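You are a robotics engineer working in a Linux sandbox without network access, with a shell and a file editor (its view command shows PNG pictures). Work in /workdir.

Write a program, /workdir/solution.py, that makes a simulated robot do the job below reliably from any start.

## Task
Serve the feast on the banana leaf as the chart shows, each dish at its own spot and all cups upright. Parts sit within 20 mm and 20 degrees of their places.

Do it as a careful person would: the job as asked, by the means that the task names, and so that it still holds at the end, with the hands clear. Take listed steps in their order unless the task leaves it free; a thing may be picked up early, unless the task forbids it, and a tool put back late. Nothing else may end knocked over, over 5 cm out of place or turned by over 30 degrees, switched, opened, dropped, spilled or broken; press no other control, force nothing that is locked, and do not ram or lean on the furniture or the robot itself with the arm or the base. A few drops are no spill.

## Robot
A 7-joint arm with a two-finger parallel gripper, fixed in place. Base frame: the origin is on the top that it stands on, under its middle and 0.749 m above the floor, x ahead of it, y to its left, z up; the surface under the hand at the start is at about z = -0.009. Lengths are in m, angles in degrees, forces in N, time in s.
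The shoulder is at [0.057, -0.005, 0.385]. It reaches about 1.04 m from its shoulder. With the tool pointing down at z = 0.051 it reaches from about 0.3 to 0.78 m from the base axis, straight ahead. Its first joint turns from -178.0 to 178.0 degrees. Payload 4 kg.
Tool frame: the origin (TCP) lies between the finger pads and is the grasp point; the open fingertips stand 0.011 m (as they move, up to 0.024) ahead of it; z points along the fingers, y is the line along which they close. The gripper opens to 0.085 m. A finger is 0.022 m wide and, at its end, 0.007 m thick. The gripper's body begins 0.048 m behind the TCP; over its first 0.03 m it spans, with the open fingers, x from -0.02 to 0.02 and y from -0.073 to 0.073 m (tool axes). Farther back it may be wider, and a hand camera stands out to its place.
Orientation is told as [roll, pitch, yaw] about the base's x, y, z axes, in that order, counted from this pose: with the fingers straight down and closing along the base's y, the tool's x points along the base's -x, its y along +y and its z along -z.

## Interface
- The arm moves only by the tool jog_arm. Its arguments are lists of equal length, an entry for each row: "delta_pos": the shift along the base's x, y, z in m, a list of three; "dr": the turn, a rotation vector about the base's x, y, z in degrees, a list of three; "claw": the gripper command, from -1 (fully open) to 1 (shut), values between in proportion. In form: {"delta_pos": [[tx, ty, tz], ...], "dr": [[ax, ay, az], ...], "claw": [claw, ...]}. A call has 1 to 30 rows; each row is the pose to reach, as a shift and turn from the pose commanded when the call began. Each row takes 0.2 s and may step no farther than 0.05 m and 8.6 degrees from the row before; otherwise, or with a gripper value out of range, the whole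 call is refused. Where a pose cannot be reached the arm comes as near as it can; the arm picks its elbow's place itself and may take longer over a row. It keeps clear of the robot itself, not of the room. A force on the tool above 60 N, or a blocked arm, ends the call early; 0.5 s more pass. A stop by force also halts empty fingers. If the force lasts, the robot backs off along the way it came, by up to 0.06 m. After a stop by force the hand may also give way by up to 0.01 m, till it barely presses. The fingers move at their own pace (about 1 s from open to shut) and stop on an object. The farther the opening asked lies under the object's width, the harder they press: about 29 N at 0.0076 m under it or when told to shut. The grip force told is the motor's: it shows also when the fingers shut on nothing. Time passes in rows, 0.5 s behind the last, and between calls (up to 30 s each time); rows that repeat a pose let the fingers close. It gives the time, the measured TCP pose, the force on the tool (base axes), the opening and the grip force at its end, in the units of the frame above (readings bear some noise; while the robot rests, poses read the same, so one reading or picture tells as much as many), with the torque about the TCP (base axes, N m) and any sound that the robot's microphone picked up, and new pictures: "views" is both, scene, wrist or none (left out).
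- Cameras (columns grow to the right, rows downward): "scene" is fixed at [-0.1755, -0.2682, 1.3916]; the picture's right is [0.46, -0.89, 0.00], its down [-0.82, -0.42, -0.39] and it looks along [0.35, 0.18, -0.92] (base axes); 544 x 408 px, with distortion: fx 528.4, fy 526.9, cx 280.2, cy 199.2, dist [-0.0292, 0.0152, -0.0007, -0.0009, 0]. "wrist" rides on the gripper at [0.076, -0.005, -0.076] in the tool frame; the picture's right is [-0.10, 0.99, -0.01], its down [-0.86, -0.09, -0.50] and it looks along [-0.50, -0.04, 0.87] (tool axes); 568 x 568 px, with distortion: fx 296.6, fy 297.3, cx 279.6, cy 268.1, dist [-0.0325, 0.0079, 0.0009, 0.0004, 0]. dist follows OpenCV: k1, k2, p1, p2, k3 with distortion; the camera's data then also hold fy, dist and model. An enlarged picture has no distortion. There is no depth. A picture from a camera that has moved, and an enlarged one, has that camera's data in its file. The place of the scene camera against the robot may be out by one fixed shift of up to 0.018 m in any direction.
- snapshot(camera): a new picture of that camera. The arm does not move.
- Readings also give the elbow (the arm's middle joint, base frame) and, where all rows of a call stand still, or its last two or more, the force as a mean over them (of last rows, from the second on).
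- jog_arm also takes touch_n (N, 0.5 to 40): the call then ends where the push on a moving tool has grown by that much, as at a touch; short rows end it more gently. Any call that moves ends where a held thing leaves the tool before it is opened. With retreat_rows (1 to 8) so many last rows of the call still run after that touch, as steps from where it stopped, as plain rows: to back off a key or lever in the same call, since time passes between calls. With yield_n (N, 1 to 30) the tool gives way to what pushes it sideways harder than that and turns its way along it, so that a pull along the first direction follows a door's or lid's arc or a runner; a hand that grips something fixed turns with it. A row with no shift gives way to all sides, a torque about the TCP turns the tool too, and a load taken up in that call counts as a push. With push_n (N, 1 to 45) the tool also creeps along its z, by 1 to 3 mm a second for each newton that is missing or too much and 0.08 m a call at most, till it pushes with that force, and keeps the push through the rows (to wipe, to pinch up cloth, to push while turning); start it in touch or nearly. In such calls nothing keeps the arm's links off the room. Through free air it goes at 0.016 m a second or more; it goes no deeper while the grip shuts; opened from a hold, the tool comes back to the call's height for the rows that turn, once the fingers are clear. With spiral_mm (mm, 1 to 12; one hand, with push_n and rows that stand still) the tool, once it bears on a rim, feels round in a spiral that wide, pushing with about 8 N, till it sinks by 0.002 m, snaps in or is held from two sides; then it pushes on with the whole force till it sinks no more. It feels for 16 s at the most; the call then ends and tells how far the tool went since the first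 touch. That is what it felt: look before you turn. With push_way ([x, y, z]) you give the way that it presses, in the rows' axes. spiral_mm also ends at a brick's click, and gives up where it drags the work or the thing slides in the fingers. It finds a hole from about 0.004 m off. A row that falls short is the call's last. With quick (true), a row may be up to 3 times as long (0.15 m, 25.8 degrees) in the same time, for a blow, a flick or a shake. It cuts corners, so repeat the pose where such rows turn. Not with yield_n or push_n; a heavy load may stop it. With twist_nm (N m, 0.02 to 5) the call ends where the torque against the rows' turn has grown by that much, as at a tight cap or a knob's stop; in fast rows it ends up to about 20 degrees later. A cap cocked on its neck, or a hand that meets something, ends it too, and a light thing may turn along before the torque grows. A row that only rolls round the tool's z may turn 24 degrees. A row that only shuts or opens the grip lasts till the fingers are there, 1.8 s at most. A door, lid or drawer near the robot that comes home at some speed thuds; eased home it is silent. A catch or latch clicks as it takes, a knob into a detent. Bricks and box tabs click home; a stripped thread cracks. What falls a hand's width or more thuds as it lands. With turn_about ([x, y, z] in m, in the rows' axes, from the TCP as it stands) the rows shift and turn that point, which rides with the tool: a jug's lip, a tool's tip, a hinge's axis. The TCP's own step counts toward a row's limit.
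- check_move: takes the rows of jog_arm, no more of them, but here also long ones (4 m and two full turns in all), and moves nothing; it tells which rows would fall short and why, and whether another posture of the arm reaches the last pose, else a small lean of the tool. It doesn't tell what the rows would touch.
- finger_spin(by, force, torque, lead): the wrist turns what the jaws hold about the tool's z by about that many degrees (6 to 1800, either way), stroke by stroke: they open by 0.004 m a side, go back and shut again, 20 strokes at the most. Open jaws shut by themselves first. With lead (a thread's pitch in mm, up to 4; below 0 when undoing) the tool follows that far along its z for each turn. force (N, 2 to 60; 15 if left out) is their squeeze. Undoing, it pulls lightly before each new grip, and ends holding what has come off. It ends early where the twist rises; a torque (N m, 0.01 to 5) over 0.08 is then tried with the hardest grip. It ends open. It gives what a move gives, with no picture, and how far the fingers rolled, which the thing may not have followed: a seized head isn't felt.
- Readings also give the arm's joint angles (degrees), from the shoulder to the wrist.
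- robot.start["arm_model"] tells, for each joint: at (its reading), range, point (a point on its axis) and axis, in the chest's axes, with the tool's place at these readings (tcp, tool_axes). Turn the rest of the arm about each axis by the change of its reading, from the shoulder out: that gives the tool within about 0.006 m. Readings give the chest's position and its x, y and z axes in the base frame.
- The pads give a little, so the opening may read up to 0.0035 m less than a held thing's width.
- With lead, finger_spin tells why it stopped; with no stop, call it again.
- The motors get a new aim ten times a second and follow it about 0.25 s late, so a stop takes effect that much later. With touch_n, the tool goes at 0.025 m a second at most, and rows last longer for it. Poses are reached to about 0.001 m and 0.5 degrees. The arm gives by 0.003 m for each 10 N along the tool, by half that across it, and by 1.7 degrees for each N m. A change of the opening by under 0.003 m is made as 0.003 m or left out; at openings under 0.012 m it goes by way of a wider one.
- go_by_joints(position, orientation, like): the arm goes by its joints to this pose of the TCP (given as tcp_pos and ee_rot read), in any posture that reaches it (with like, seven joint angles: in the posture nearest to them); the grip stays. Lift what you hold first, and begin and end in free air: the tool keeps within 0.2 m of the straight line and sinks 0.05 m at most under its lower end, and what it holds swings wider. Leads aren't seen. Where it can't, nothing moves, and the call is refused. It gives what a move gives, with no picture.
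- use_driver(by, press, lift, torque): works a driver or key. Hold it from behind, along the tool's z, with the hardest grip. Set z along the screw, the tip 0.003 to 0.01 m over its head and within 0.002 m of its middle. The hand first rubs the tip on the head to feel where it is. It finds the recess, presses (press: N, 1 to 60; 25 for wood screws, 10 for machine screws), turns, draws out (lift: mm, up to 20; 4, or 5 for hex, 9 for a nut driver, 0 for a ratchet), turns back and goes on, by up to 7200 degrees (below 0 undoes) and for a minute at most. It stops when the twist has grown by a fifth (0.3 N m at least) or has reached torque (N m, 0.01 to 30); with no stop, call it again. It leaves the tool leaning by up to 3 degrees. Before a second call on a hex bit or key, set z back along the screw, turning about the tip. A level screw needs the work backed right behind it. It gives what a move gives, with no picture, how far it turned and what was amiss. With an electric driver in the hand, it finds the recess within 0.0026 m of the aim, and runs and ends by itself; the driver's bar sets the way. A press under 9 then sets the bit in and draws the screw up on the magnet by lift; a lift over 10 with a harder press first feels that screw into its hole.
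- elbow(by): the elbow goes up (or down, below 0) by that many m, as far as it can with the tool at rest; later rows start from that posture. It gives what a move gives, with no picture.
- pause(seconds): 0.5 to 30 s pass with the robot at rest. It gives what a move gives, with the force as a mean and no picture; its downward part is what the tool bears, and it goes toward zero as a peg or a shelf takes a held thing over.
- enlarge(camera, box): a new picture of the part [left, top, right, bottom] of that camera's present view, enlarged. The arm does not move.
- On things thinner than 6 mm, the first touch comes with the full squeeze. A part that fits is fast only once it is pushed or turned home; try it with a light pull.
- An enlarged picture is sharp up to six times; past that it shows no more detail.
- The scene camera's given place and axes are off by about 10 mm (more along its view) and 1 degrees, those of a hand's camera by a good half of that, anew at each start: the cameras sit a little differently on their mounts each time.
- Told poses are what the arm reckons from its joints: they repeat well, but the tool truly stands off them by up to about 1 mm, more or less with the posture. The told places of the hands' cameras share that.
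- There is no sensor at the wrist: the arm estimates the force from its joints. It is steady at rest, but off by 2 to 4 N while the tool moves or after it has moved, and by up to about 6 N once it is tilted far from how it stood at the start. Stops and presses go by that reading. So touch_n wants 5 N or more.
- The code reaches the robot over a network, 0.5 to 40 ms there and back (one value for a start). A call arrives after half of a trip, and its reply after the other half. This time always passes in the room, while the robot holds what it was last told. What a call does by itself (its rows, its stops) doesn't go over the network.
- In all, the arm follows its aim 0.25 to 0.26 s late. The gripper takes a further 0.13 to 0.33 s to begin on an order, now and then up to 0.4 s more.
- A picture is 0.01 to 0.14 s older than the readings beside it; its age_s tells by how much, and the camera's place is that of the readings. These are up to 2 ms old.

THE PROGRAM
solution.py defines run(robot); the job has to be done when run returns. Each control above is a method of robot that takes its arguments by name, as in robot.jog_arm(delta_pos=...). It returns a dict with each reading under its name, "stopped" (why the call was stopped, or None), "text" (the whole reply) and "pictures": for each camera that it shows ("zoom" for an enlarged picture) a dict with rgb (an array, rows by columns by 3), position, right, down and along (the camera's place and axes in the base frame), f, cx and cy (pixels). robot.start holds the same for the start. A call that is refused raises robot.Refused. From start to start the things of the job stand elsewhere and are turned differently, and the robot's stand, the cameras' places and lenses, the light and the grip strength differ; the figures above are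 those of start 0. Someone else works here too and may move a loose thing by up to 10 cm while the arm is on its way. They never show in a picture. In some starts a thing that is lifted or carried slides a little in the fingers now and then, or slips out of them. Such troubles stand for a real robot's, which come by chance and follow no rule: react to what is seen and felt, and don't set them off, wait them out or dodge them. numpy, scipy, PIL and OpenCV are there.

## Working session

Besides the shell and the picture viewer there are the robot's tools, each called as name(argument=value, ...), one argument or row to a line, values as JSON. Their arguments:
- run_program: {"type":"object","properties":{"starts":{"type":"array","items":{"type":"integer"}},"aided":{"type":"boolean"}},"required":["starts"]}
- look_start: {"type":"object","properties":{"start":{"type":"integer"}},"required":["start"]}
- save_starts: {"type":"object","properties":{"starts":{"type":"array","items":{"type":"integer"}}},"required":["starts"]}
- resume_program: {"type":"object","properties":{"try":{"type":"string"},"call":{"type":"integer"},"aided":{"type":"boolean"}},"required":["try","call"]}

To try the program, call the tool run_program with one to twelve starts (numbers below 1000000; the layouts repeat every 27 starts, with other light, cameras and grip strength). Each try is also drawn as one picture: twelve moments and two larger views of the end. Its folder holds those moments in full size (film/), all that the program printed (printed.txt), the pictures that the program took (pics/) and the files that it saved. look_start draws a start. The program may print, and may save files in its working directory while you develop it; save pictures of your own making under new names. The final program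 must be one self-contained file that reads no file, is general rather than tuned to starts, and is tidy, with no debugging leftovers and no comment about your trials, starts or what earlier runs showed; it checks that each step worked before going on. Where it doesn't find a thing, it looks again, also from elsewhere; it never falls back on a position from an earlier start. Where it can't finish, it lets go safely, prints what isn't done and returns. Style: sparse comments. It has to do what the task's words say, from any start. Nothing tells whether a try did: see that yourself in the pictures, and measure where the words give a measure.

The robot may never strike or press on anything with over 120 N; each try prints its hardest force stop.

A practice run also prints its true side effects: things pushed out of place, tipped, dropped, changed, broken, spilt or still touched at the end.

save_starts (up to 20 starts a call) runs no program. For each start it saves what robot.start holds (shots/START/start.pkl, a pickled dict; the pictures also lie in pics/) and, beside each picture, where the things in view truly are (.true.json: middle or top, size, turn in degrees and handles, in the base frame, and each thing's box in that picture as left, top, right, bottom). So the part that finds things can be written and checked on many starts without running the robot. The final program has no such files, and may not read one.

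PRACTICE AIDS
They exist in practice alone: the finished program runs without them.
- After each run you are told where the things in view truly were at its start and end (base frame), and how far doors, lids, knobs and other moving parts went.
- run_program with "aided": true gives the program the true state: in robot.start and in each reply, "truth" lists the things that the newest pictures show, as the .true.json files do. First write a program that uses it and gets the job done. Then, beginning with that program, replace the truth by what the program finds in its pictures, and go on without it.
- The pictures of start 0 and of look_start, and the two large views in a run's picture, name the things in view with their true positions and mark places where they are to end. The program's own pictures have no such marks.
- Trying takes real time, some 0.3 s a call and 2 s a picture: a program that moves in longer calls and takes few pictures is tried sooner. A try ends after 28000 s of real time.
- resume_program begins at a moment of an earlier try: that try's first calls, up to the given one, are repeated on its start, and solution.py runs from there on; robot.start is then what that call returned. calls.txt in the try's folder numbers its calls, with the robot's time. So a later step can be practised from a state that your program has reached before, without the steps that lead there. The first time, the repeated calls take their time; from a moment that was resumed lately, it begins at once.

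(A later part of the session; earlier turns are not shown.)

```bash
cd /workdir && wc -l src/*.py && cat src/00_head.py src/10_geometry.py src/20_camera.py
```

```text
   24 src/00_head.py
  183 src/10_geometry.py
  177 src/20_camera.py
  239 src/30_room.py
  471 src/40_dishes.py
  146 src/50_arm.py
  113 src/60_travel.py
  240 src/65_plan.py
  324 src/70_task.py
   44 src/99_dev.py
 1961 total
"""Serve the banana leaf feast as its chart shows."""
from dataclasses import dataclass, field, replace
from functools import cached_property, reduce
from itertools import combinations, product

import cv2
import numpy as np
from scipy.optimize import least_squares, linear_sum_assignment
from scipy.spatial.transform import Rotation

X, Y, Z = np.eye(3)
PIVOT = np.array([0.06, 0.0, 0.0])  # foot of the arm's first axis
DOWN = np.diag([1.0, -1.0, -1.0])  # fingers down, camera toward +x
TOLD_ZERO = np.diag([-1.0, 1.0, -1.0])
FULL_OPEN = 0.085
HIGH = 0.38
TALLEST = 0.06  # no dish stands higher over the leaf
LEAF_LENGTH, LEAF_THICK, BOARD_THICK = 0.43, 0.002, 0.012


class Trouble(Exception):
    """A step did not work."""


# ---------------------------------------------------------------- geometry

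def norm(v):
    return np.linalg.norm(v, axis=-1)


def unit(v):
    return v / np.maximum(norm(v), 1e-12)[..., None]


def dot(a, b):
    return np.sum(a * b, axis=-1)


def heading(angle):
    return np.stack([np.cos(angle), np.sin(angle), np.zeros_like(angle)], -1)


def bearing(v):
    return np.arctan2(v[..., 1], v[..., 0])


def turn(vector):
    vector = np.array(vector, float)
    return Rotation.from_rotvec(vector.reshape(-1, 3)).as_matrix().reshape(vector.shape + (3,))


def turn_vector(matrix):
    flat = np.array(matrix).reshape(-1, 3, 3)
    return Rotation.from_matrix(flat).as_rotvec().reshape(matrix.shape[:-1])


def about(axis, angle):
    return turn(np.asarray(angle)[..., None] * axis)


def pose(place, axes=np.eye(3)):
    place = np.asarray(place)
    out = np.zeros(np.broadcast_shapes(place.shape[:-1], axes.shape[:-2]) + (4, 4))
    out[..., :3, :3], out[..., :3, 3], out[..., 3, 3] = axes, place, 1
    return out


def pos(frame):
    return frame[..., :3, 3]


def rot(frame):
    return frame[..., :3, :3]


def shifted(frame, by):
    return pose(pos(frame) + by, rot(frame))


def at_height(frame, z):
    return shifted(frame, (z - pos(frame)[..., 2])[..., None] * Z)


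def backed(frame, by):
    return shifted(frame, -by * frame[..., :3, 2])


def apply(frame, points):
    return points @ rot(frame).swapaxes(-1, -2) + pos(frame)[..., None, :]


def gap_between(a, b):
    return norm(pos(b) - pos(a)), norm(turn_vector(rot(b) @ rot(a).swapaxes(-1, -2)))


def fractions(distance, angle, step):
    count = int(max(np.max(distance) / step, np.max(angle) / np.radians(7.5))) + 1
    return np.arange(1, count + 1)[:, None] / count


def line(a, b, step=0.04):
    """Poses on the straight way from a to b; a and b may be stacks."""
    part = fractions(*gap_between(a, b), step)
    spin = turn_vector(rot(b) @ rot(a).swapaxes(-1, -2))[..., None, :]
    return pose(pos(a)[..., None, :] + part * (pos(b) - pos(a))[..., None, :],
                turn(part * spin) @ rot(a)[..., None, :, :])


def lean_to(way):
    """Rotation vector that takes straight down to the given way."""
    return unit(np.cross(-Z, way)) * np.arccos(np.clip(-way[..., 2:], -1, 1))


def to_polar(frame):
    """Bearing, radius and height about the first axis; lean (two numbers); wrist roll."""
    out = pos(frame) - PIVOT
    local = about(Z, -bearing(out)) @ rot(frame)
    lean = lean_to(local[..., 2])
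    roll = bearing((turn(-lean) @ local)[..., 0])
    return np.stack([bearing(out), norm(out[..., :2]), out[..., 2],
                     lean[..., 0], lean[..., 1], roll], -1)


def from_polar(polar):
    angle, radius, z, lean_x, lean_y, roll = np.moveaxis(np.asarray(polar, float), -1, 0)
    lean = turn(np.stack([lean_x, lean_y, 0 * z], -1))
    return pose(PIVOT + radius[..., None] * heading(angle) + z[..., None] * Z,
                about(Z, angle) @ lean @ about(Z, roll) @ DOWN)


def arc(a, b, step=0.04, tuck=0.0):
    """Poses on a swing round the base that never rolls the wrist through its end stop."""
    first, last = to_polar(a)[..., None, :], to_polar(b)[..., None, :]

    def along(part):
        polar = first + part * (last - first)
        polar[..., 1] += tuck * np.sin(np.pi * part[:, 0]) * (0.33 - polar[..., 1])
        return from_polar(polar)

    rough = along(np.linspace(0, 1, 9)[:, None])
    distance, angle = gap_between(rough[..., :-1, :, :], rough[..., 1:, :, :])
    return along(fractions(8 * distance, 8 * angle, step))


def joined(*legs):
    stack = np.broadcast_shapes(*(leg.shape[:-3] for leg in legs))
    return np.concatenate([np.broadcast_to(leg, stack + leg.shape[-3:]) for leg in legs], -3)


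def outside(*excesses):
    """Signed distance to a box or cylinder, from the excess over each of its bounds."""
    return (np.sqrt(sum(np.maximum(excess, 0) ** 2 for excess in excesses))
            + np.minimum(reduce(np.maximum, excesses), 0))


# ---------------------------------------------------------------- the robot's shape

def tip_ahead(opening):
    """How far the fingertips stand ahead of the TCP."""
    return np.sqrt(0.0575 ** 2 - (opening / 2 - 0.0057) ** 2) - 0.033


def hand_parts(opening):
    """The hand as tapered blocks, each given by its eight corners in tool axes."""
    pad, tip = opening / 2, tip_ahead(opening)
    finger = [(tip, -0.011, 0.011, pad, pad + 0.007),
              (tip - 0.006, -0.011, 0.011, pad, pad + 0.013),
              (tip - 0.037, -0.011, 0.011, pad, pad + 0.014),
              (tip - 0.044, -0.02, 0.02, pad, pad + 0.031),
              (-0.072, -0.02, 0.02, 0.35 * pad, 0.065 + 0.2 * pad),
              (-0.1, -0.02, 0.02, 0.0, 0.072)]
    other = [(z, x0, x1, -y0, -y1) for z, x0, x1, y0, y1 in finger]
    palm = [(-0.06, -0.03, 0.03, -0.02, 0.02), (-0.085, -0.038, 0.038, -0.04, 0.04)]
    plug = [(z, -0.057, -0.03, -0.022, 0.022) for z in (-0.08, -0.125)]
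    camera = [(z, 0.06, 0.1, -0.02, 0.02) for z in (-0.068, -0.115)]
    collar = [(z, -0.04, 0.073, -0.048, 0.048) for z in (-0.13, -0.165)]
    return [np.array([(x, y, z) for z, x0, x1, y0, y1 in ends for x in (x0, x1) for y in (y0, y1)])
            for part in (finger, other, palm, plug, camera, collar) for ends in zip(part, part[1:])]


def hand_points(opening, spacing):
    """Points on the hand's surface; the spacing grows with the distance from the tips."""
    points = []
    for corners in hand_parts(opening):
        block = corners.reshape(2, 2, 2, 3)
        step = spacing * (1 + 25 * (tip_ahead(opening) - corners[0, 2]))
        counts = [int(np.ceil(norm(np.diff(block, axis=k)).max() / step)) + 1 for k in range(3)]
        blend = [np.linspace([1, 0], [0, 1], count) for count in counts]
        shell = np.ones(counts, bool)
        shell[1:-1, 1:-1, 1:-1] = False
        points.append(np.einsum('ai,bj,ck,ijkn->abcn', *blend, block)[shell])
    return np.unique(np.vstack(points).round(4), axis=0)


def post_clearance(points):
    return norm(points[..., :2] - (-0.057, 0.17)) - 0.03


def body_clearance(points):
    """Distance to the robot's own plate, pedestal, column and camera post."""
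    x, y, z = np.moveaxis(points, -1, 0)
    return np.min([outside(abs(x - 0.015) - 0.106, abs(y - 0.0425) - 0.173, abs(z - 0.085) - 0.017),
                   outside(np.hypot(x, y) - 0.105, z - 0.08),
                   outside(np.hypot(x - PIVOT[0], y) - 0.05, z - 0.44),
                   post_clearance(points)], 0)


# ---------------------------------------------------------------- pictures

def lookup(image, pixels):
    flat = np.ascontiguousarray(pixels, np.float32).reshape(-1, 2)
    rows = np.pad(flat, ((0, 512 - len(flat) % 512), (0, 0))).reshape(-1, 512, 2)
    values = cv2.remap(image, rows, None, cv2.INTER_LINEAR, borderMode=cv2.BORDER_REPLICATE)
    return values.reshape((-1,) + image.shape[2:])[:len(flat)].reshape(pixels.shape[:-1] + image.shape[2:])


def disc(radius):
    return cv2.getStructuringElement(cv2.MORPH_ELLIPSE, (2 * radius + 1,) * 2)


def greenness(tone):
    return tone[..., 1] - np.maximum(tone[..., 0], tone[..., 2])


def is_green(tone):
    return greenness(tone) > 0.2


def told_tool(reading):
    return pose(reading['tcp_pos'], Rotation.from_euler('xyz', reading['ee_rot'], True).as_matrix() @ TOLD_ZERO)


def edge_field(tone):
    """Edge directions as vectors of twice their angle; sharp edges give about 1 at any contrast."""
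    dx, dy = (cv2.Sobel(tone, cv2.CV_32F, *order, scale=1 / 8) for order in ((1, 0), (0, 1)))
    dx, dy = (d - 0.4 * d.mean(-1, keepdims=True) for d in (dx, dy))
    xx, yy, xy = dot(dx, dx), dot(dy, dy), dot(dx, dy)
    level = 2 * cv2.GaussianBlur(xx + yy, (0, 0), 2.5) + 10 * np.median((xx + yy)[::4, ::4]) + 3e-4
    return np.stack([xx - yy, 2 * xy], -1) / level[..., None]


class View:
    """A picture of the hand's camera, with the place from which it was taken."""

    def __init__(self, reading, calibration):
        picture = reading['pictures']['wrist']
        self.rgb = picture['rgb']
        self.focal = np.array([picture['f'], picture.get('fy', picture['f'])])
        self.middle = np.array([picture['cx'], picture['cy']]) - 0.5
        self.lens = np.array(picture.get('dist', np.zeros(5)), float)
        axes = np.c_[picture['right'], picture['down'], picture['along']]
        self.told = pose(picture['position'], turn(turn_vector(axes)))
        self.angles = np.radians(reading['joint angles'])
        self.frame = calibration.cameras([self])[0]
        self.tool = calibration.error(self.angles) @ told_tool(reading)
        self.clear = np.pad(np.ones(np.subtract(self.rgb.shape[:2], 6), np.float32), 3)
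        for corners in hand_parts(reading['gripper_width']):
            if corners[0, 2] > -0.065:
                self.cover(apply(self.tool, corners), 6 if calibration.values.any() else 18)

    @cached_property
    def tone(self):
        """Logarithm of the colours, so that differences do not depend on the light."""
        return np.log(cv2.GaussianBlur(self.rgb.astype(np.float32), (0, 0), 0.6) + 12)

    @cached_property
    def edges(self):
        return edge_field(self.tone) * self.clear[..., None]

    @property
    def eye(self):
        return pos(self.frame)

    def cover(self, points, margin, wholly=True):
        hull = cv2.convexHull(self.project(points).round().astype(np.int32))
        cv2.polylines(self.clear, [hull], True, 0, 2 * margin)
        if wholly:
            cv2.fillConvexPoly(self.clear, hull, 0)

    def project(self, points):
        local = (points - self.eye) @ rot(self.frame)
        depth = np.maximum(local[..., 2], 0.05 * norm(local))
        x, y = local[..., 0] / depth, local[..., 1] / depth
        k1, k2, p1, p2, k3 = self.lens
        r2 = np.minimum(x * x + y * y, 3)
        gain = 1 + r2 * (k1 + r2 * (k2 + r2 * k3)) + 2 * p1 * y + 2 * p2 * x
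        return np.stack([x * gain + p2 * r2, y * gain + p1 * r2], -1) * self.focal + self.middle

    def local_rays(self, pixels):
        bent = ((pixels - self.middle) / self.focal).reshape(-1, 1, 2)
        flat = cv2.undistortPoints(bent, np.eye(3), self.lens)[:, 0]
        return unit(np.c_[flat, np.ones(len(flat))])

    def sees(self, points):
        return lookup(self.clear, self.project(points)) > 0.99

    def sample(self, points):
        """The tone at these points, and whether they are in sight."""
        pixels = self.project(points)
        return lookup(self.tone, pixels), lookup(self.clear, pixels) > 0.99

    @cached_property
    def features(self):
        """Rays and descriptors of key points, and whether each lies amid green."""
        sift = cv2.SIFT_create(900, contrastThreshold=0.02, enable_precise_upscale=True)
        keys, codes = sift.detectAndCompute(cv2.cvtColor(self.rgb, cv2.COLOR_RGB2GRAY),
                                            self.clear.astype(np.uint8))
        if len(keys) < 2:
            return None
        pixels = np.array([key.pt for key in keys])
        green = cv2.blur(is_green(self.tone).astype(np.float32), (61, 61))
        return self.local_rays(pixels), codes, lookup(green, pixels) > 0.25


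class Matches:
    """Key points that were found again in a second view."""

    def __init__(self, views):
        rows = []
        usable = [(k, view.features) for k, view in enumerate(views) if view.features]
        for (i, (rays_i, codes_i, green)), (j, (rays_j, codes_j, _)) in combinations(usable, 2):
            if norm(views[i].eye - views[j].eye) > 0.05:
                rows += [(i, j, green[a.queryIdx], *rays_i[a.queryIdx], *rays_j[a.trainIdx])
                         for a, b in cv2.BFMatcher().knnMatch(codes_i, codes_j, k=2)
                         if a.distance < 0.78 * b.distance]
        self.rows = np.reshape(rows, (-1, 9))
        self.rows = self.rows[abs(self.misses(np.array([view.frame for view in views]))) < 0.04]

    def rays(self, cameras):
        for side in range(2):
            frames = cameras[self.rows[:, side].astype(int)]
            yield pos(frames), dot(rot(frames), self.rows[:, None, 3 + 3 * side:6 + 3 * side])

    def misses(self, cameras):
        """The angles by which paired rays fail to meet."""
        (eye_a, a), (eye_b, b) = self.rays(cameras)
        base = eye_b - eye_a
        return dot(np.cross(a, b), base) / np.hypot(norm(np.cross(base, a)), norm(np.cross(base, b)))

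    def green_points(self, cameras):
        """Where the rays of the key points that lie amid green meet."""
        (eye_a, a), (eye_b, b) = self.rays(cameras)
        normal = np.cross(a, b)
        depth = dot(np.cross(eye_b - eye_a, b), normal) / np.maximum(dot(normal, normal), 1e-9)
        good = (abs(self.misses(cameras)) < 0.003) & (norm(normal) > 0.15) & (depth > 0.1) & (depth < 1.2)
        return (eye_a + a * depth[:, None])[good & (self.rows[:, 2] > 0)]


class Calibration:
    """Corrections to the camera's told seat on the hand and to the told joint angles."""

    SPREAD = np.repeat([0.007, 0.01, 0.0015], [3, 3, 7])

    def __init__(self, kinematics):
        self.kinematics = kinematics
        self.values = np.zeros(13)

    def error(self, angles):
        """What takes told poses of the hand to true ones, in these postures."""
        told, true = (self.kinematics.forward(angles.reshape(-1, 7) + by)[0] for by in (0, self.values[6:]))
        return (true @ np.linalg.inv(told)).reshape(angles.shape[:-1] + (4, 4))

    def cameras(self, views):
        return (self.error(np.array([view.angles for view in views])) @ np.array([view.told for view in views])
                @ pose(self.values[:3], turn(self.values[3:6])))

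    def adjust(self, views):
        """Make the rays of the views meet; give the points amid green where they do."""
        def misfit(x, tolerance):
            self.values = x * self.SPREAD
            misses = matches.misses(self.cameras(views)) / tolerance
            return np.r_[0.5 * np.sign(misses) * np.sqrt(np.log1p(misses ** 2)), x]

        matches = Matches(views)
        x = np.zeros(13)
        for tolerance in (0.008, 0.003, 0.0012):
            x = least_squares(misfit, x, args=(tolerance,), diff_step=1e-5, ftol=1e-5).x
        self.values = x * self.SPREAD
        cameras = self.cameras(views)
        for view, frame in zip(views, cameras):
            view.frame = frame
        return matches.green_points(cameras)
```

```bash
cd /workdir && cat src/40_dishes.py
```

```text
# ---------------------------------------------------------------- the dishes

# Form; how far the fingers close under its width; its size for a leaf of usual length (all in mm).
SHAPES = {'cup': ('cup', 5, 50.4, 50.4, 29.8), 'small cup': ('cup', 5, 36.6, 36.6, 23.9),
          'tumbler': ('cup', 5, 46.6, 46.6, 55.8), 'mound': ('dome', 6.5, 55.8, 55.8, 36.7),
          'pappadam': ('ball', 7, 57.7, 57.7, 19.0), 'fritter': ('ball', 1.9, 39.7, 39.7, 27.9),
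          'chunk': ('cube', 4, 19.8, 19.8, 17.9), 'banana': ('spindle', 5.3, 79.2, 26.8, 26.6)}

# Name, shape, and the tones of the icon and of the food, against white paper.
MENU = [('thoran', 'cup', (0.03, 0.02, -0.1), (-0.06, -0.07, -0.17)),
        ('curd', 'cup', (0.1, 0.1, 0.11), (0.05, 0.06, 0.06)),
        ('beet', 'cup', (-0.06, -0.96, -0.44), (-0.05, -0.86, -0.34)),
        ('avial', 'cup', (0.0, -0.1, -0.99), (-0.14, -0.22, -0.86)),
        ('beans', 'cup', (-1.12, -0.79, -1.11), (-1.07, -0.73, -1.14)),
        ('pumpkin', 'cup', (-0.07, -0.59, -1.23), (-0.18, -0.71, -1.15)),
        ('ginger', 'small cup', (-0.93, -1.1, -1.09), (-0.81, -1.01, -1.04)),
        ('mango', 'small cup', (-0.15, -1.03, -1.06), (-0.25, -1.1, -1.19)),
        ('lime', 'small cup', (-0.08, -0.21, -1.18), (-0.13, -0.31, -1.11)),
        ('jaggery payasam', 'tumbler', (-0.65, -0.99, -1.19), (-0.49, -0.83, -1.08)),
        ('milk payasam', 'tumbler', (0.0, -0.03, -0.06), (-0.07, -0.15, -0.18)),
        ('rice', 'mound', (-0.05, -0.11, -0.16), (-0.02, -0.11, -0.14)),
        ('rice', 'mound', (-0.05, -0.11, -0.16), (-0.02, -0.11, -0.14)),
        ('pappadam', 'pappadam', (-0.02, -0.15, -0.63), (-0.05, -0.19, -0.61)),
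        ('fritter', 'fritter', (-0.79, -1.09, -1.21), (-0.7, -1.04, -1.19)),
        ('chunk', 'chunk', (-0.1, -0.34, -0.78), (-0.08, -0.28, -0.65)),
        ('chunk', 'chunk', (-0.1, -0.34, -0.78), (-0.08, -0.28, -0.65)),
        ('banana', 'banana', (0.02, -0.08, -1.07), (-0.12, -0.23, -1.02))]


class Shape:
    """A convex body round its middle, as points on its surface."""

    def __init__(self, form, pinch, size):
        self.form, self.pinch, self.half = form, pinch, np.array(size) / 2
        self.radius, self.width = self.half[0], 2 * self.half[1]
        self.is_cup = form == 'cup'
        self.flattest = 1.15 if self.is_cup else 0.9  # how far from plumb the fingers may come to it
        self.period = {'cube': np.pi / 2, 'spindle': 2 * np.pi}.get(form, 0)
        ring = heading(np.arange(36) * np.pi / 18)
        sphere = np.vstack([np.cos(a) * ring + np.sin(a) * Z for a in np.linspace(-1.5, 1.5, 15)])
        self.rim = None
        if form == 'cup':
            points = np.vstack([ring + Z, 0.96 * ring - 0.67 * Z, 0.81 * ring - Z])
            self.rim = ring * (self.radius - 0.0011) + self.half * Z
            self.foot = points[-len(ring):] * self.half
        elif form == 'dome':
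            points = np.maximum(sphere * (1, 1, 1.35) - 0.35 * Z, -1)
        elif form == 'cube':
            points = np.sign(sphere.round(6)) * 0.75 + 0.25 * sphere
            self.rim = (points * (0.96, 0.96, 0) + 0.92 * Z) * self.half
        elif form == 'spindle':
            x = sphere[:, 2:]
            points = sphere[:, ::-1] * (1 - 0.12 * x * (Y + Z)) + (0.6 * x ** 2 - 0.2) * Y
        else:
            points = sphere
        self.points = points * self.half
        self.footprint = np.sqrt(cv2.contourArea(cv2.convexHull(self.points[:, :2].astype(np.float32))) / np.pi)

    def distance(self, frame, points):
        x, y, z = np.moveaxis(abs((points - pos(frame)) @ rot(frame)), -1, 0)
        length, width, height = self.half
        if self.form == 'cube':
            return outside(x - length, y - width, z - height)
        return outside(np.hypot(np.maximum(x - length + width, 0), y) - width, z - height)

    def under(self, axes):
        """How far the body reaches down from its middle."""
        return -(axes[..., 2, :] @ self.points.T).min(-1)

    def postures(self, askew):
        """The ways in which the body may stand that look different."""
        if not askew:
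            return about(Z, np.arange(0, np.clip(self.period, 0.1, np.pi) - 0.01, np.pi / 8))
        tilts = (0, 20, 38, 54, 68, 88, 105, 130, 155, 180)[:{'cube': 2, 'spindle': 2, 'ball': 6}.get(self.form)]
        return np.array([about(Z, np.radians(way)) @ about(Y, np.radians(tilt)) for tilt in tilts
                         for way in range(0, 360 if tilt % 180 or self.period else 1, 15)])

    def plain(self, axes):
        """The points that give the plainest edge: steel walls mirror what they stand on."""
        if self.rim is None or -0.93 < axes[2, 2] < 0.6:
            return self.points
        return self.rim if axes[2, 2] > 0 else self.foot

    def outline(self, frame, view, count=36):
        """Points of the body along its plain edge in the view, with their normals in the picture."""
        bodies = [self.plain(frame)]
        if self.is_cup and bodies[0] is self.points and abs(facing(frame, view)) > 0.25:
            bodies.append(self.rim if facing(frame, view) > 0 else self.foot)
        return [np.vstack(part) for part in zip(*(round_hull(view.project(apply(frame, body)), count, body)
                                                  for body in bodies))]


def is_lying(frame):
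    return frame[2, 2] < 0.6


def facing(frame, view):
    return unit(view.eye - pos(frame)) @ frame[:3, 2]


def spin_spread(shape, frame):
    return 0.5 if shape.period or is_lying(frame) else 1e-6


def doubled(normals):
    x, y = normals.T
    return np.c_[x * x - y * y, 2 * x * y]


def tone_gap(a, b):
    """Difference in colour, with little weight on brightness."""
    gap = np.subtract(a, b)
    return norm(gap - 0.8 * gap.mean(-1, keepdims=True))


def edge_profiles(shape, frame, views, offsets, bands=(0,)):
    """Edge strength across the outline, and how the outline moves as the body shifts and turns."""
    strengths, slopes = [], []
    for view in views:
        body, normals = shape.outline(frame, view)
        points = apply(frame, body)
        pixels = view.project(points)
        slope = np.stack([dot(view.project(points + 1e-4 * axis) - pixels, normals) for axis in np.eye(3)], -1)
        across = normals * norm(slope)[:, None] / 1e-4
        edges = np.mean([lookup(view.edges, pixels[:, None] + across[:, None] * (offsets + band)[:, None])
                         for band in bands], 0)
        seen = view.sees(points)
        strengths.append(dot(edges, doubled(normals)[:, None])[seen] * len(bands) ** 0.6)
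        slopes.append(np.c_[unit(slope), np.cross(points - pos(frame), unit(slope))][seen])
    return np.vstack(strengths), np.vstack(slopes)


def fit_body(shape, guess, views, spread, axes=np.eye(3)):
    """The pose whose outline lies on edges in the views, and how well it does.

    The spread says how far the guess may be out: shifts along the axes, then turns about them.
    """
    def frame_at(x):
        change = basis @ x
        return pose(pos(guess) + change[:3], turn(change[3:]) @ rot(guess))

    basis = np.kron(np.eye(2), axes) * spread
    bands = (-0.0011, 0.0011) if shape.is_cup and not is_lying(guess) else (0,)
    offsets = np.linspace(-0.012, 0.012, 61)
    strength, slope = edge_profiles(shape, guess, views, offsets, bands)
    if len(slope) < 10:
        return guess, 0.0
    grid = np.array(list(product(*(np.linspace(-1, 1, 9) * min(2, 0.008 / s) for s in spread[:3]))))
    cells = np.clip(np.searchsorted(offsets, slope @ basis[:, :3] @ grid.T), 0, len(offsets) - 1)
    merit = np.take_along_axis(cv2.blur(strength, (5, 1)), cells, 1).mean(0)
    if merit.max() < 0.1:
        return guess, 0.0
    x = np.r_[grid[np.argmax(merit - 0.005 * dot(grid, grid))], 0, 0, 0]
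    for reach in (0.005, 0.004, 0.003, 0.002, 0.0015, 0.0015):
        offsets = np.linspace(-1.5, 1.5, 31) * reach
        strength, slope = edge_profiles(shape, frame_at(x), views, offsets, bands)
        if len(slope) < 10:
            return guess, 0.0
        strength = strength * np.exp(-0.5 * (offsets / reach) ** 2)
        found, slope, step = offsets[strength.argmax(1)], slope @ basis, np.zeros(6)
        for _ in range(3):
            weight = 30 / len(slope) * np.clip(strength.max(1), 0, 0.7) / (0.001 ** 2 + (found - slope @ step) ** 2)
            step = np.linalg.solve(slope.T * weight @ slope + np.eye(6), slope.T @ (weight * found) - x)
        x += step
    strength, _ = edge_profiles(shape, frame_at(x), views, np.linspace(-0.0012, 0.0012, 7))
    return frame_at(x), np.minimum(strength.max(1) / 0.7, 1).sum() / max(len(strength), 18) - 0.015 * x @ x


@dataclass(eq=False)
class Sighting:
    shape: Shape
    frame: np.ndarray
    merit: float
    tone: np.ndarray


def best_first(sightings):
    return sorted(sightings, key=lambda sighting: -sighting.merit)


@dataclass(eq=False)
class Dish:
    name: str
    shape: Shape
    tone: tuple
    goal: np.ndarray
    frame: np.ndarray = None
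    lost: bool = True
    parked: bool = False
    tries: int = 0
    searches: int = 0

    def colour_gap(self, tone):
        """How far the tone is from this food's, allowing for glare and for a vivid camera."""
        change = np.linspace(0, 0.6, 13)[:, None]
        glaring = np.log(np.exp(self.tone) + change)
        vivid = np.multiply(self.tone, 1 + 0.6 * change)
        return np.min(tone_gap(np.stack([glaring, vivid]), tone) + 0.2 * change.T)

    def likeness(self, sighting):
        if sighting.shape is not self.shape:
            return 0.0
        colour = 0.1 if sighting.tone is None else self.colour_gap(sighting.tone)
        return sighting.merit - 0.5 * colour - 2 * colour ** 2

    def is_served(self, distance=0.008, angle=np.radians(11)):
        if self.lost or self.frame[2, 2] < np.cos(angle) or norm((pos(self.frame) - pos(self.goal))[:2]) > distance:
            return False
        period = self.shape.period
        spin = bearing(self.frame[:3, 0]) - bearing(self.goal[:3, 0])
        return not period or abs((spin + period / 2) % period - period / 2) < angle


def lay_out(icons, room):
    """The dishes, each with the place on the leaf that its icon has on the chart."""
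    shapes = {key: Shape(form, pinch / 1000, np.multiply(size, room.scale / 1000))
              for key, (form, pinch, *size) in SHAPES.items()}
    misfit = np.array([[tone_gap(icon.tone, tone) + 2 * abs(np.log(drawn / shapes[key].footprint))
                        + abs(np.log(icon.slimness * shapes[key].half[1] / shapes[key].half[0]))
                        for icon in icons for drawn in [(icon.radius - 0.0014) * room.scale]]
                       for _, key, tone, _ in MENU])
    rows, columns = linear_sum_assignment(misfit)
    if len(rows) < len(MENU) or misfit[rows, columns].max() > 0.7:
        raise Trouble('the chart could not be read')
    note('chart misfit', misfit[rows, columns].max())  # DEV
    return [Dish(name, shapes[key], tone,
                 room.leaf @ pose(pos(icons[k].frame) * room.scale + shapes[key].half * Z, rot(icons[k].frame)))
            for (name, key, _, tone), k in zip(MENU, columns)]


def spacing(a, b):
    """The gap between two bodies as seen from above; below zero where they overlap."""
    shadow = apply(b.frame, np.vstack([b.shape.points[::5], 0 * Z]))
    shadow[:, 2] = pos(a.frame)[2]
    return min(a.shape.distance(a.frame, shadow).min(),
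               b.shape.distance(at_height(b.frame, shadow[0, 2]), pos(a.frame)))


class Finder:
    """Finds and follows the dishes that rest on the leaf, the board or the table."""

    def __init__(self, room, white, dishes):
        self.room, self.white, self.dishes = room, white, dishes

    @property
    def known(self):
        return [dish for dish in self.dishes if not dish.lost]

    def blot(self, views, wholly):
        """Take the known dishes, or their edges alone, out of the views."""
        for dish, view in product(self.known, views):
            if (pos(dish.frame) - view.eye) @ view.frame[:3, 2] > 0.05:
                view.cover(apply(dish.frame, dish.shape.points if wholly else dish.shape.plain(dish.frame)), 2, wholly)

    def resting(self, shape, place, axes):
        """The poses in which the body may rest here; at the board's edge it may lean."""
        room = self.room
        beyond = room.off_board(place)
        if not -0.007 < beyond < shape.radius + 0.007:
            return [at_height(pose(place, axes), room.ground(place) + shape.under(axes))]
        outward = unit(room.off_board(place + 0.001 * np.eye(3)) - beyond)
        leans = about(np.cross(Z, outward), np.radians(np.arange(28))) @ axes
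        points = shape.points @ leans.swapaxes(1, 2)
        heights = [(-points[..., 2] - BOARD_THICK * (beyond + points @ outward > slack)).max(1)
                   for slack in (0, -0.007, 0.007)]
        return [at_height(pose(place, leans[each.argmin()]), room.level - LEAF_THICK + each.min())
                for each in heights]

    def best_views(self, views, point):
        sights = np.array([view.eye for view in views]) - point
        worth = unit(sights)[:, 2] ** 2 / norm(sights) * (unit(sights)[:, 2] > 0.5)
        ranked = [k for k in np.argsort(-worth)[:9] if worth[k] and views[k].sees(point[None])[0]
                  and not self.room.hides(views[k].eye, point[None])[0]]
        return [views[k] for k in ranked[:5]]

    def tone_of(self, shape, frame, views):
        """The food's tone, or None if it shows in none of the views."""
        tones = []
        for view in views:
            body = shape.rim if shape.is_cup else shape.outline(frame, view)[0]
            inner = body.mean(0) + np.linspace(0.2, 0.75, 5)[:, None, None] * (body - body.mean(0))
            tone, seen = view.sample(apply(frame, inner))
            if seen.mean() > 0.2 and (not shape.is_cup or facing(frame, view) > 0.45):
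                tones.append(np.median(tone[seen], 0) - self.white)
        return np.median(tones, 0) if tones else None

    def examine(self, shape, guess, views, spread, axes=np.eye(3)):
        frame, merit = fit_body(shape, guess, views, spread, axes)
        return Sighting(shape, frame, merit, self.tone_of(shape, frame, views))

    def examine_resting(self, shape, guess, views):
        height, tilt = (0.002, 0.08) if 0.6 < guess[2, 2] < 0.99 else (0.0012, 0.04)
        return self.examine(shape, guess, views, np.array([0.02, 0.02, height, tilt, tilt, spin_spread(shape, guess)]))

    def settled(self, shape, frame):
        """The pose set square on the ground, if it is nearly so."""
        flat = at_height(pose(pos(frame), about(Z, bearing(frame[:3, 0]))), self.room.ground(pos(frame)) + shape.half[2])
        distance, angle = gap_between(frame, flat)
        return flat if distance < 0.003 and angle < 0.1 else frame

    def hints(self, view, shapes, askew):
        """Places in one view where the edges look like one of the shapes from above."""
        room = self.room
        height = view.eye[2] - room.level - 0.02
        reach = height + 0.05
        sheet = Sheet(pose(view.eye - height * Z), (-reach,) * 2, (reach,) * 2, max(height / 230, 0.001))
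        tone, seen = view.sample(sheet.points)
        edges = cv2.GaussianBlur(edge_field(tone) * seen[..., None], (0, 0), 1.0)
        tone = cv2.blur(tone, (7, 7)) - self.white
        for shape in shapes:
            postures = shape.postures(askew)[::1 + askew]
            zoom = height / (height + 0.02 - shape.half[2] - (0.01 if askew else shape.plain(np.eye(3))[:, 2].mean()))
            size = int(norm(shape.half) * zoom / sheet.step) + 2
            padded, merits = np.pad(edges, ((size, size), (size, size), (0, 0))), []
            for axes in postures:
                flat = (shape.plain(axes) @ axes.T)[:, :2] * zoom / sheet.step
                cells, normals = round_hull(flat, 48, flat)
                kernel = np.zeros((2 * size + 1, 2 * size + 1, 2), np.float32)
                np.add.at(kernel, tuple((cells.T[::-1] + size).round().astype(int)), doubled(normals) / 48)
                merits.append(cv2.matchTemplate(padded, kernel, cv2.TM_CCORR))
            merit = np.max(merits, 0)
            peaks = (merit == cv2.dilate(merit, disc(8))) & (merit > 0.14) & seen
            places = view.eye + (sheet.points[peaks] - view.eye) / zoom
            frames = pose(places, postures[np.argmax([each[peaks] for each in merits], 0)])
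            free = ((room.off_board(places) < 0.25) & (room.clearance(places) > 0.7 * shape.half[1])
                    & ~room.hides(view.eye, places))
            yield from (Sighting(shape, *row) for row in zip(frames[free], merit[peaks][free], tone[peaks][free]))

    def leads(self, wanted, views, askew=False):
        shapes = dict.fromkeys(dish.shape for dish in wanted)
        return best_first(hint for view in views for hint in self.hints(view, shapes, askew))

    def search(self, wanted, views):
        """Bodies that stand on the ground and may be the wanted dishes."""
        taken, sightings, tried = self.known, [], []
        for hint in self.leads(wanted, views):
            shape, place = hint.shape, pos(hint.frame)
            if min(dish.colour_gap(hint.tone) for dish in wanted if dish.shape is shape) > 0.3:
                continue
            earlier = [norm(pos(other.frame) - place) for other in tried if other.shape is shape]
            if len(earlier) > 40 or min(earlier, default=1) < 0.005 or any(spacing(t, hint) < -0.008 for t in taken):
                continue
            tried.append(hint)
            if chosen := self.best_views(views, place):
                ways = about(Z, np.array([0, np.pi] if shape.form == 'spindle' else [0]))
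                best = best_first(self.examine_resting(shape, guess, chosen) for way in ways
                                  for guess in self.resting(shape, place, rot(hint.frame) @ way))[0]
                if min(self.room.clearance(apply(best.frame, shape.points)).min(),
                       *(spacing(dish, best) for dish in self.known), 0) < -0.006:
                    continue
                sightings.append(best)
                if len(chosen) > 2 and max(dish.likeness(best) for dish in wanted) > 0.87:
                    taken.append(best)
        return sightings

    def can_rest(self, body):
        """Tell whether the body touches the ground or a dish, and sinks into nothing."""
        points = apply(body.frame, np.vstack([body.shape.points, 0.5 * body.shape.points]))
        gaps = {dish: dish.shape.distance(dish.frame, points).min() for dish in self.dishes if dish.frame is not None}
        ground = min(self.room.ground_clearance(points).min(), self.room.clearance(points).min())
        return (min(ground, *gaps.values(), 1) < 0.004 and ground > -0.005
                and all(gaps[dish] > -0.7 * dish.shape.half.min() for dish in self.known))

    def scrutinize(self, shape, place, views):
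        """Bodies of this shape close to the place, at any tilt and at any height."""
        across = np.linspace(-0.0125, 0.0125, 11)
        shifts = np.array(list(product(across, across, np.arange(0, 0.058, 0.007))))
        fields = [cv2.GaussianBlur(view.edges * view.clear[..., None], (0, 0), 1.5) for view in views]
        guesses = []
        for axes in shape.postures(askew=True):
            frame = at_height(pose(place, axes), self.room.ground(place) + shape.under(axes))
            merit = -shifts[:, 2]
            for view, edges in zip(views, fields):
                body, normals = shape.outline(frame, view, 20)
                strength = lookup(edges, view.project((apply(frame, body) + shifts[:, None]).astype(np.float32)))
                merit = merit + dot(strength, doubled(normals)).mean(1) / len(views)
            guesses.append(Sighting(shape, shifted(frame, shifts[merit.argmax()]), merit.max(), None))
        spread = np.array([0.02, 0.02, 0.02, 0.3, 0.3, 0.3])
        sightings = (self.examine(shape, guess.frame, views, spread) for guess in best_first(guesses)[:16])
        return best_first(filter(self.can_rest, sightings))

    def strays(self, dish, views):
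        """Bodies that may be the dish, if it has tipped over or has come to rest on another."""
        hints = self.leads([dish], views, askew=True)[:400]
        places, merits = np.reshape([pos(hint.frame) for hint in hints], (-1, 3)), np.array([hint.merit for hint in hints])
        apart = norm(places[:, None] - places)
        support, sightings = merits * ((apart < 0.025) @ merits ** 2) ** POW, []
        for _ in range(min(6, len(hints))):
            best = support.argmax()
            support[apart[best] < 0.014] = 0
            chosen = self.best_views(views, places[best])
            note('place', places[best], merits[best], len(chosen))  # DEV
            if len(chosen) > 1:
                sightings += self.scrutinize(dish.shape, places[best], chosen)
        return sorted(sightings, key=dish.likeness, reverse=True)

    def identify(self, wanted, sightings, least=0.6):
        """Give each wanted dish the body that is most like it; return those that got one."""
        groups = []
        for sighting in best_first(sightings):
            group = next((group for group in groups if spacing(group[0], sighting) < -0.005), [])
            groups += [] if group else [group]
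            group.append(sighting)
        if not groups:
            return []
        best = [[max(group, key=dish.likeness) for group in groups] for dish in wanted]
        gain = np.array([[dish.likeness(sighting) - least for sighting in row] for dish, row in zip(wanted, best)])
        for dish, row, bodies in zip(wanted, gain, best):
            if dish.frame is not None:
                moved = norm([pos(body.frame) - pos(dish.frame) for body in bodies])
                row -= 0.2 * moved + (not dish.lost) * (0.12 + (moved > 0.13))
        found = []
        for i, j in zip(*linear_sum_assignment(np.maximum(gain, 0), maximize=True)):
            if gain[i, j] > 0:
                note('found', wanted[i].name, pos(best[i][j].frame), round(best[i][j].merit, 2), round(gain[i, j], 2), best[i][j].frame[:3, 2].round(2))  # DEV
                wanted[i].frame, wanted[i].lost = self.settled(wanted[i].shape, best[i][j].frame), False
                found.append(wanted[i])
        return found

    def tell_face(self, dish, view):
        """A chunk is a little lower than wide: from straight above, one on its side looks oblong."""
        shape, axes = dish.shape, rot(dish.frame)
        offsets = np.linspace(-0.003, 0.003, 61)
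        strength, slope = edge_profiles(shape, dish.frame, [view], offsets)
        outward = unit(slope[:, :3] * (1, 1, 0)) @ axes
        length, width = (sum(offsets[strength[outward @ side > 0.95].sum(0).argmax()] for side in (axis, -axis))
                         for axis in (X, Y))
        note('face', round(length, 4), round(width, 4), unit(view.eye - pos(dish.frame)))  # DEV
        if 0.6 < abs(length - width) / (shape.width - 2 * shape.half[2]) < 1.6:
            sides = axes @ about(Z, (length > width) * np.pi / 2 + np.array([0, np.pi])) @ about(Y, np.pi / 2)
            freer = np.argmin(sides[:, :, 2] @ rot(self.room.leaf) @ (X + Y))
            dish.frame = self.resting(shape, pos(dish.frame), sides[freer])[0]

    def in_sight(self, dish, view, steep):
        sight = unit(view.eye - pos(dish.frame))
        if sight[2] < steep or (sight @ dish.frame[:3, 2] < steep - 0.08 and not is_lying(dish.frame)):
            return False
        points = apply(dish.frame, dish.shape.outline(dish.frame, view, 16)[0])
        free = view.sees(points) & ~self.room.hides(view.eye, points)
        ray = points + np.linspace(0.01, 0.08, 8)[:, None, None] * sight
        for other in self.dishes:
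            if other is not dish and not other.lost:
                free &= other.shape.distance(other.frame, ray).min(0) > 0
        return free.mean() > 0.74

    def confirm(self, dish, view):
        """Tell whether the dish still stands where it stood, and mend its place a little."""
        spread = np.array([0.01, 0.01, 1e-6, 1e-6, 1e-6, spin_spread(dish.shape, dish.frame)])
        sighting = self.examine(dish.shape, dish.frame, [view], spread)
        moved = norm(pos(sighting.frame) - pos(dish.frame))
        if dish.likeness(sighting) < 0.5 or moved > 0.004: note('check', dish.name, round(sighting.merit, 2), round(dish.likeness(sighting), 2), round(moved, 4), (view.eye - pos(dish.frame)).round(2))  # DEV
        if moved > 0.007 or dish.likeness(sighting) < (0.25 if is_lying(dish.frame) else 0.4):
            return False
        sight = view.eye - pos(dish.frame)
        if sighting.merit > 0.7 and unit(sight)[2] > 0.8 and norm(sight) < 0.33:
            dish.frame = sighting.frame
        return True

    def update(self, view, focus=None):
        """Check the dishes against a new view: those that have moved count as lost."""
        shown = [dish for dish in self.dishes
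                 if not dish.lost and self.in_sight(dish, view, 0.5 if dish is focus else 0.72)]
        for dish in shown:
            dish.lost = not self.confirm(dish, view)
        near = [dish for dish in self.dishes if (dish.lost or dish not in shown) and dish is not focus
                and dish.frame is not None and norm((pos(dish.frame) - view.eye)[:2]) < view.eye[2] + 0.1]
        self.blot([view], wholly=True)
        for dish in self.identify(near, self.search(near, [view])):
            dish.lost = True
```

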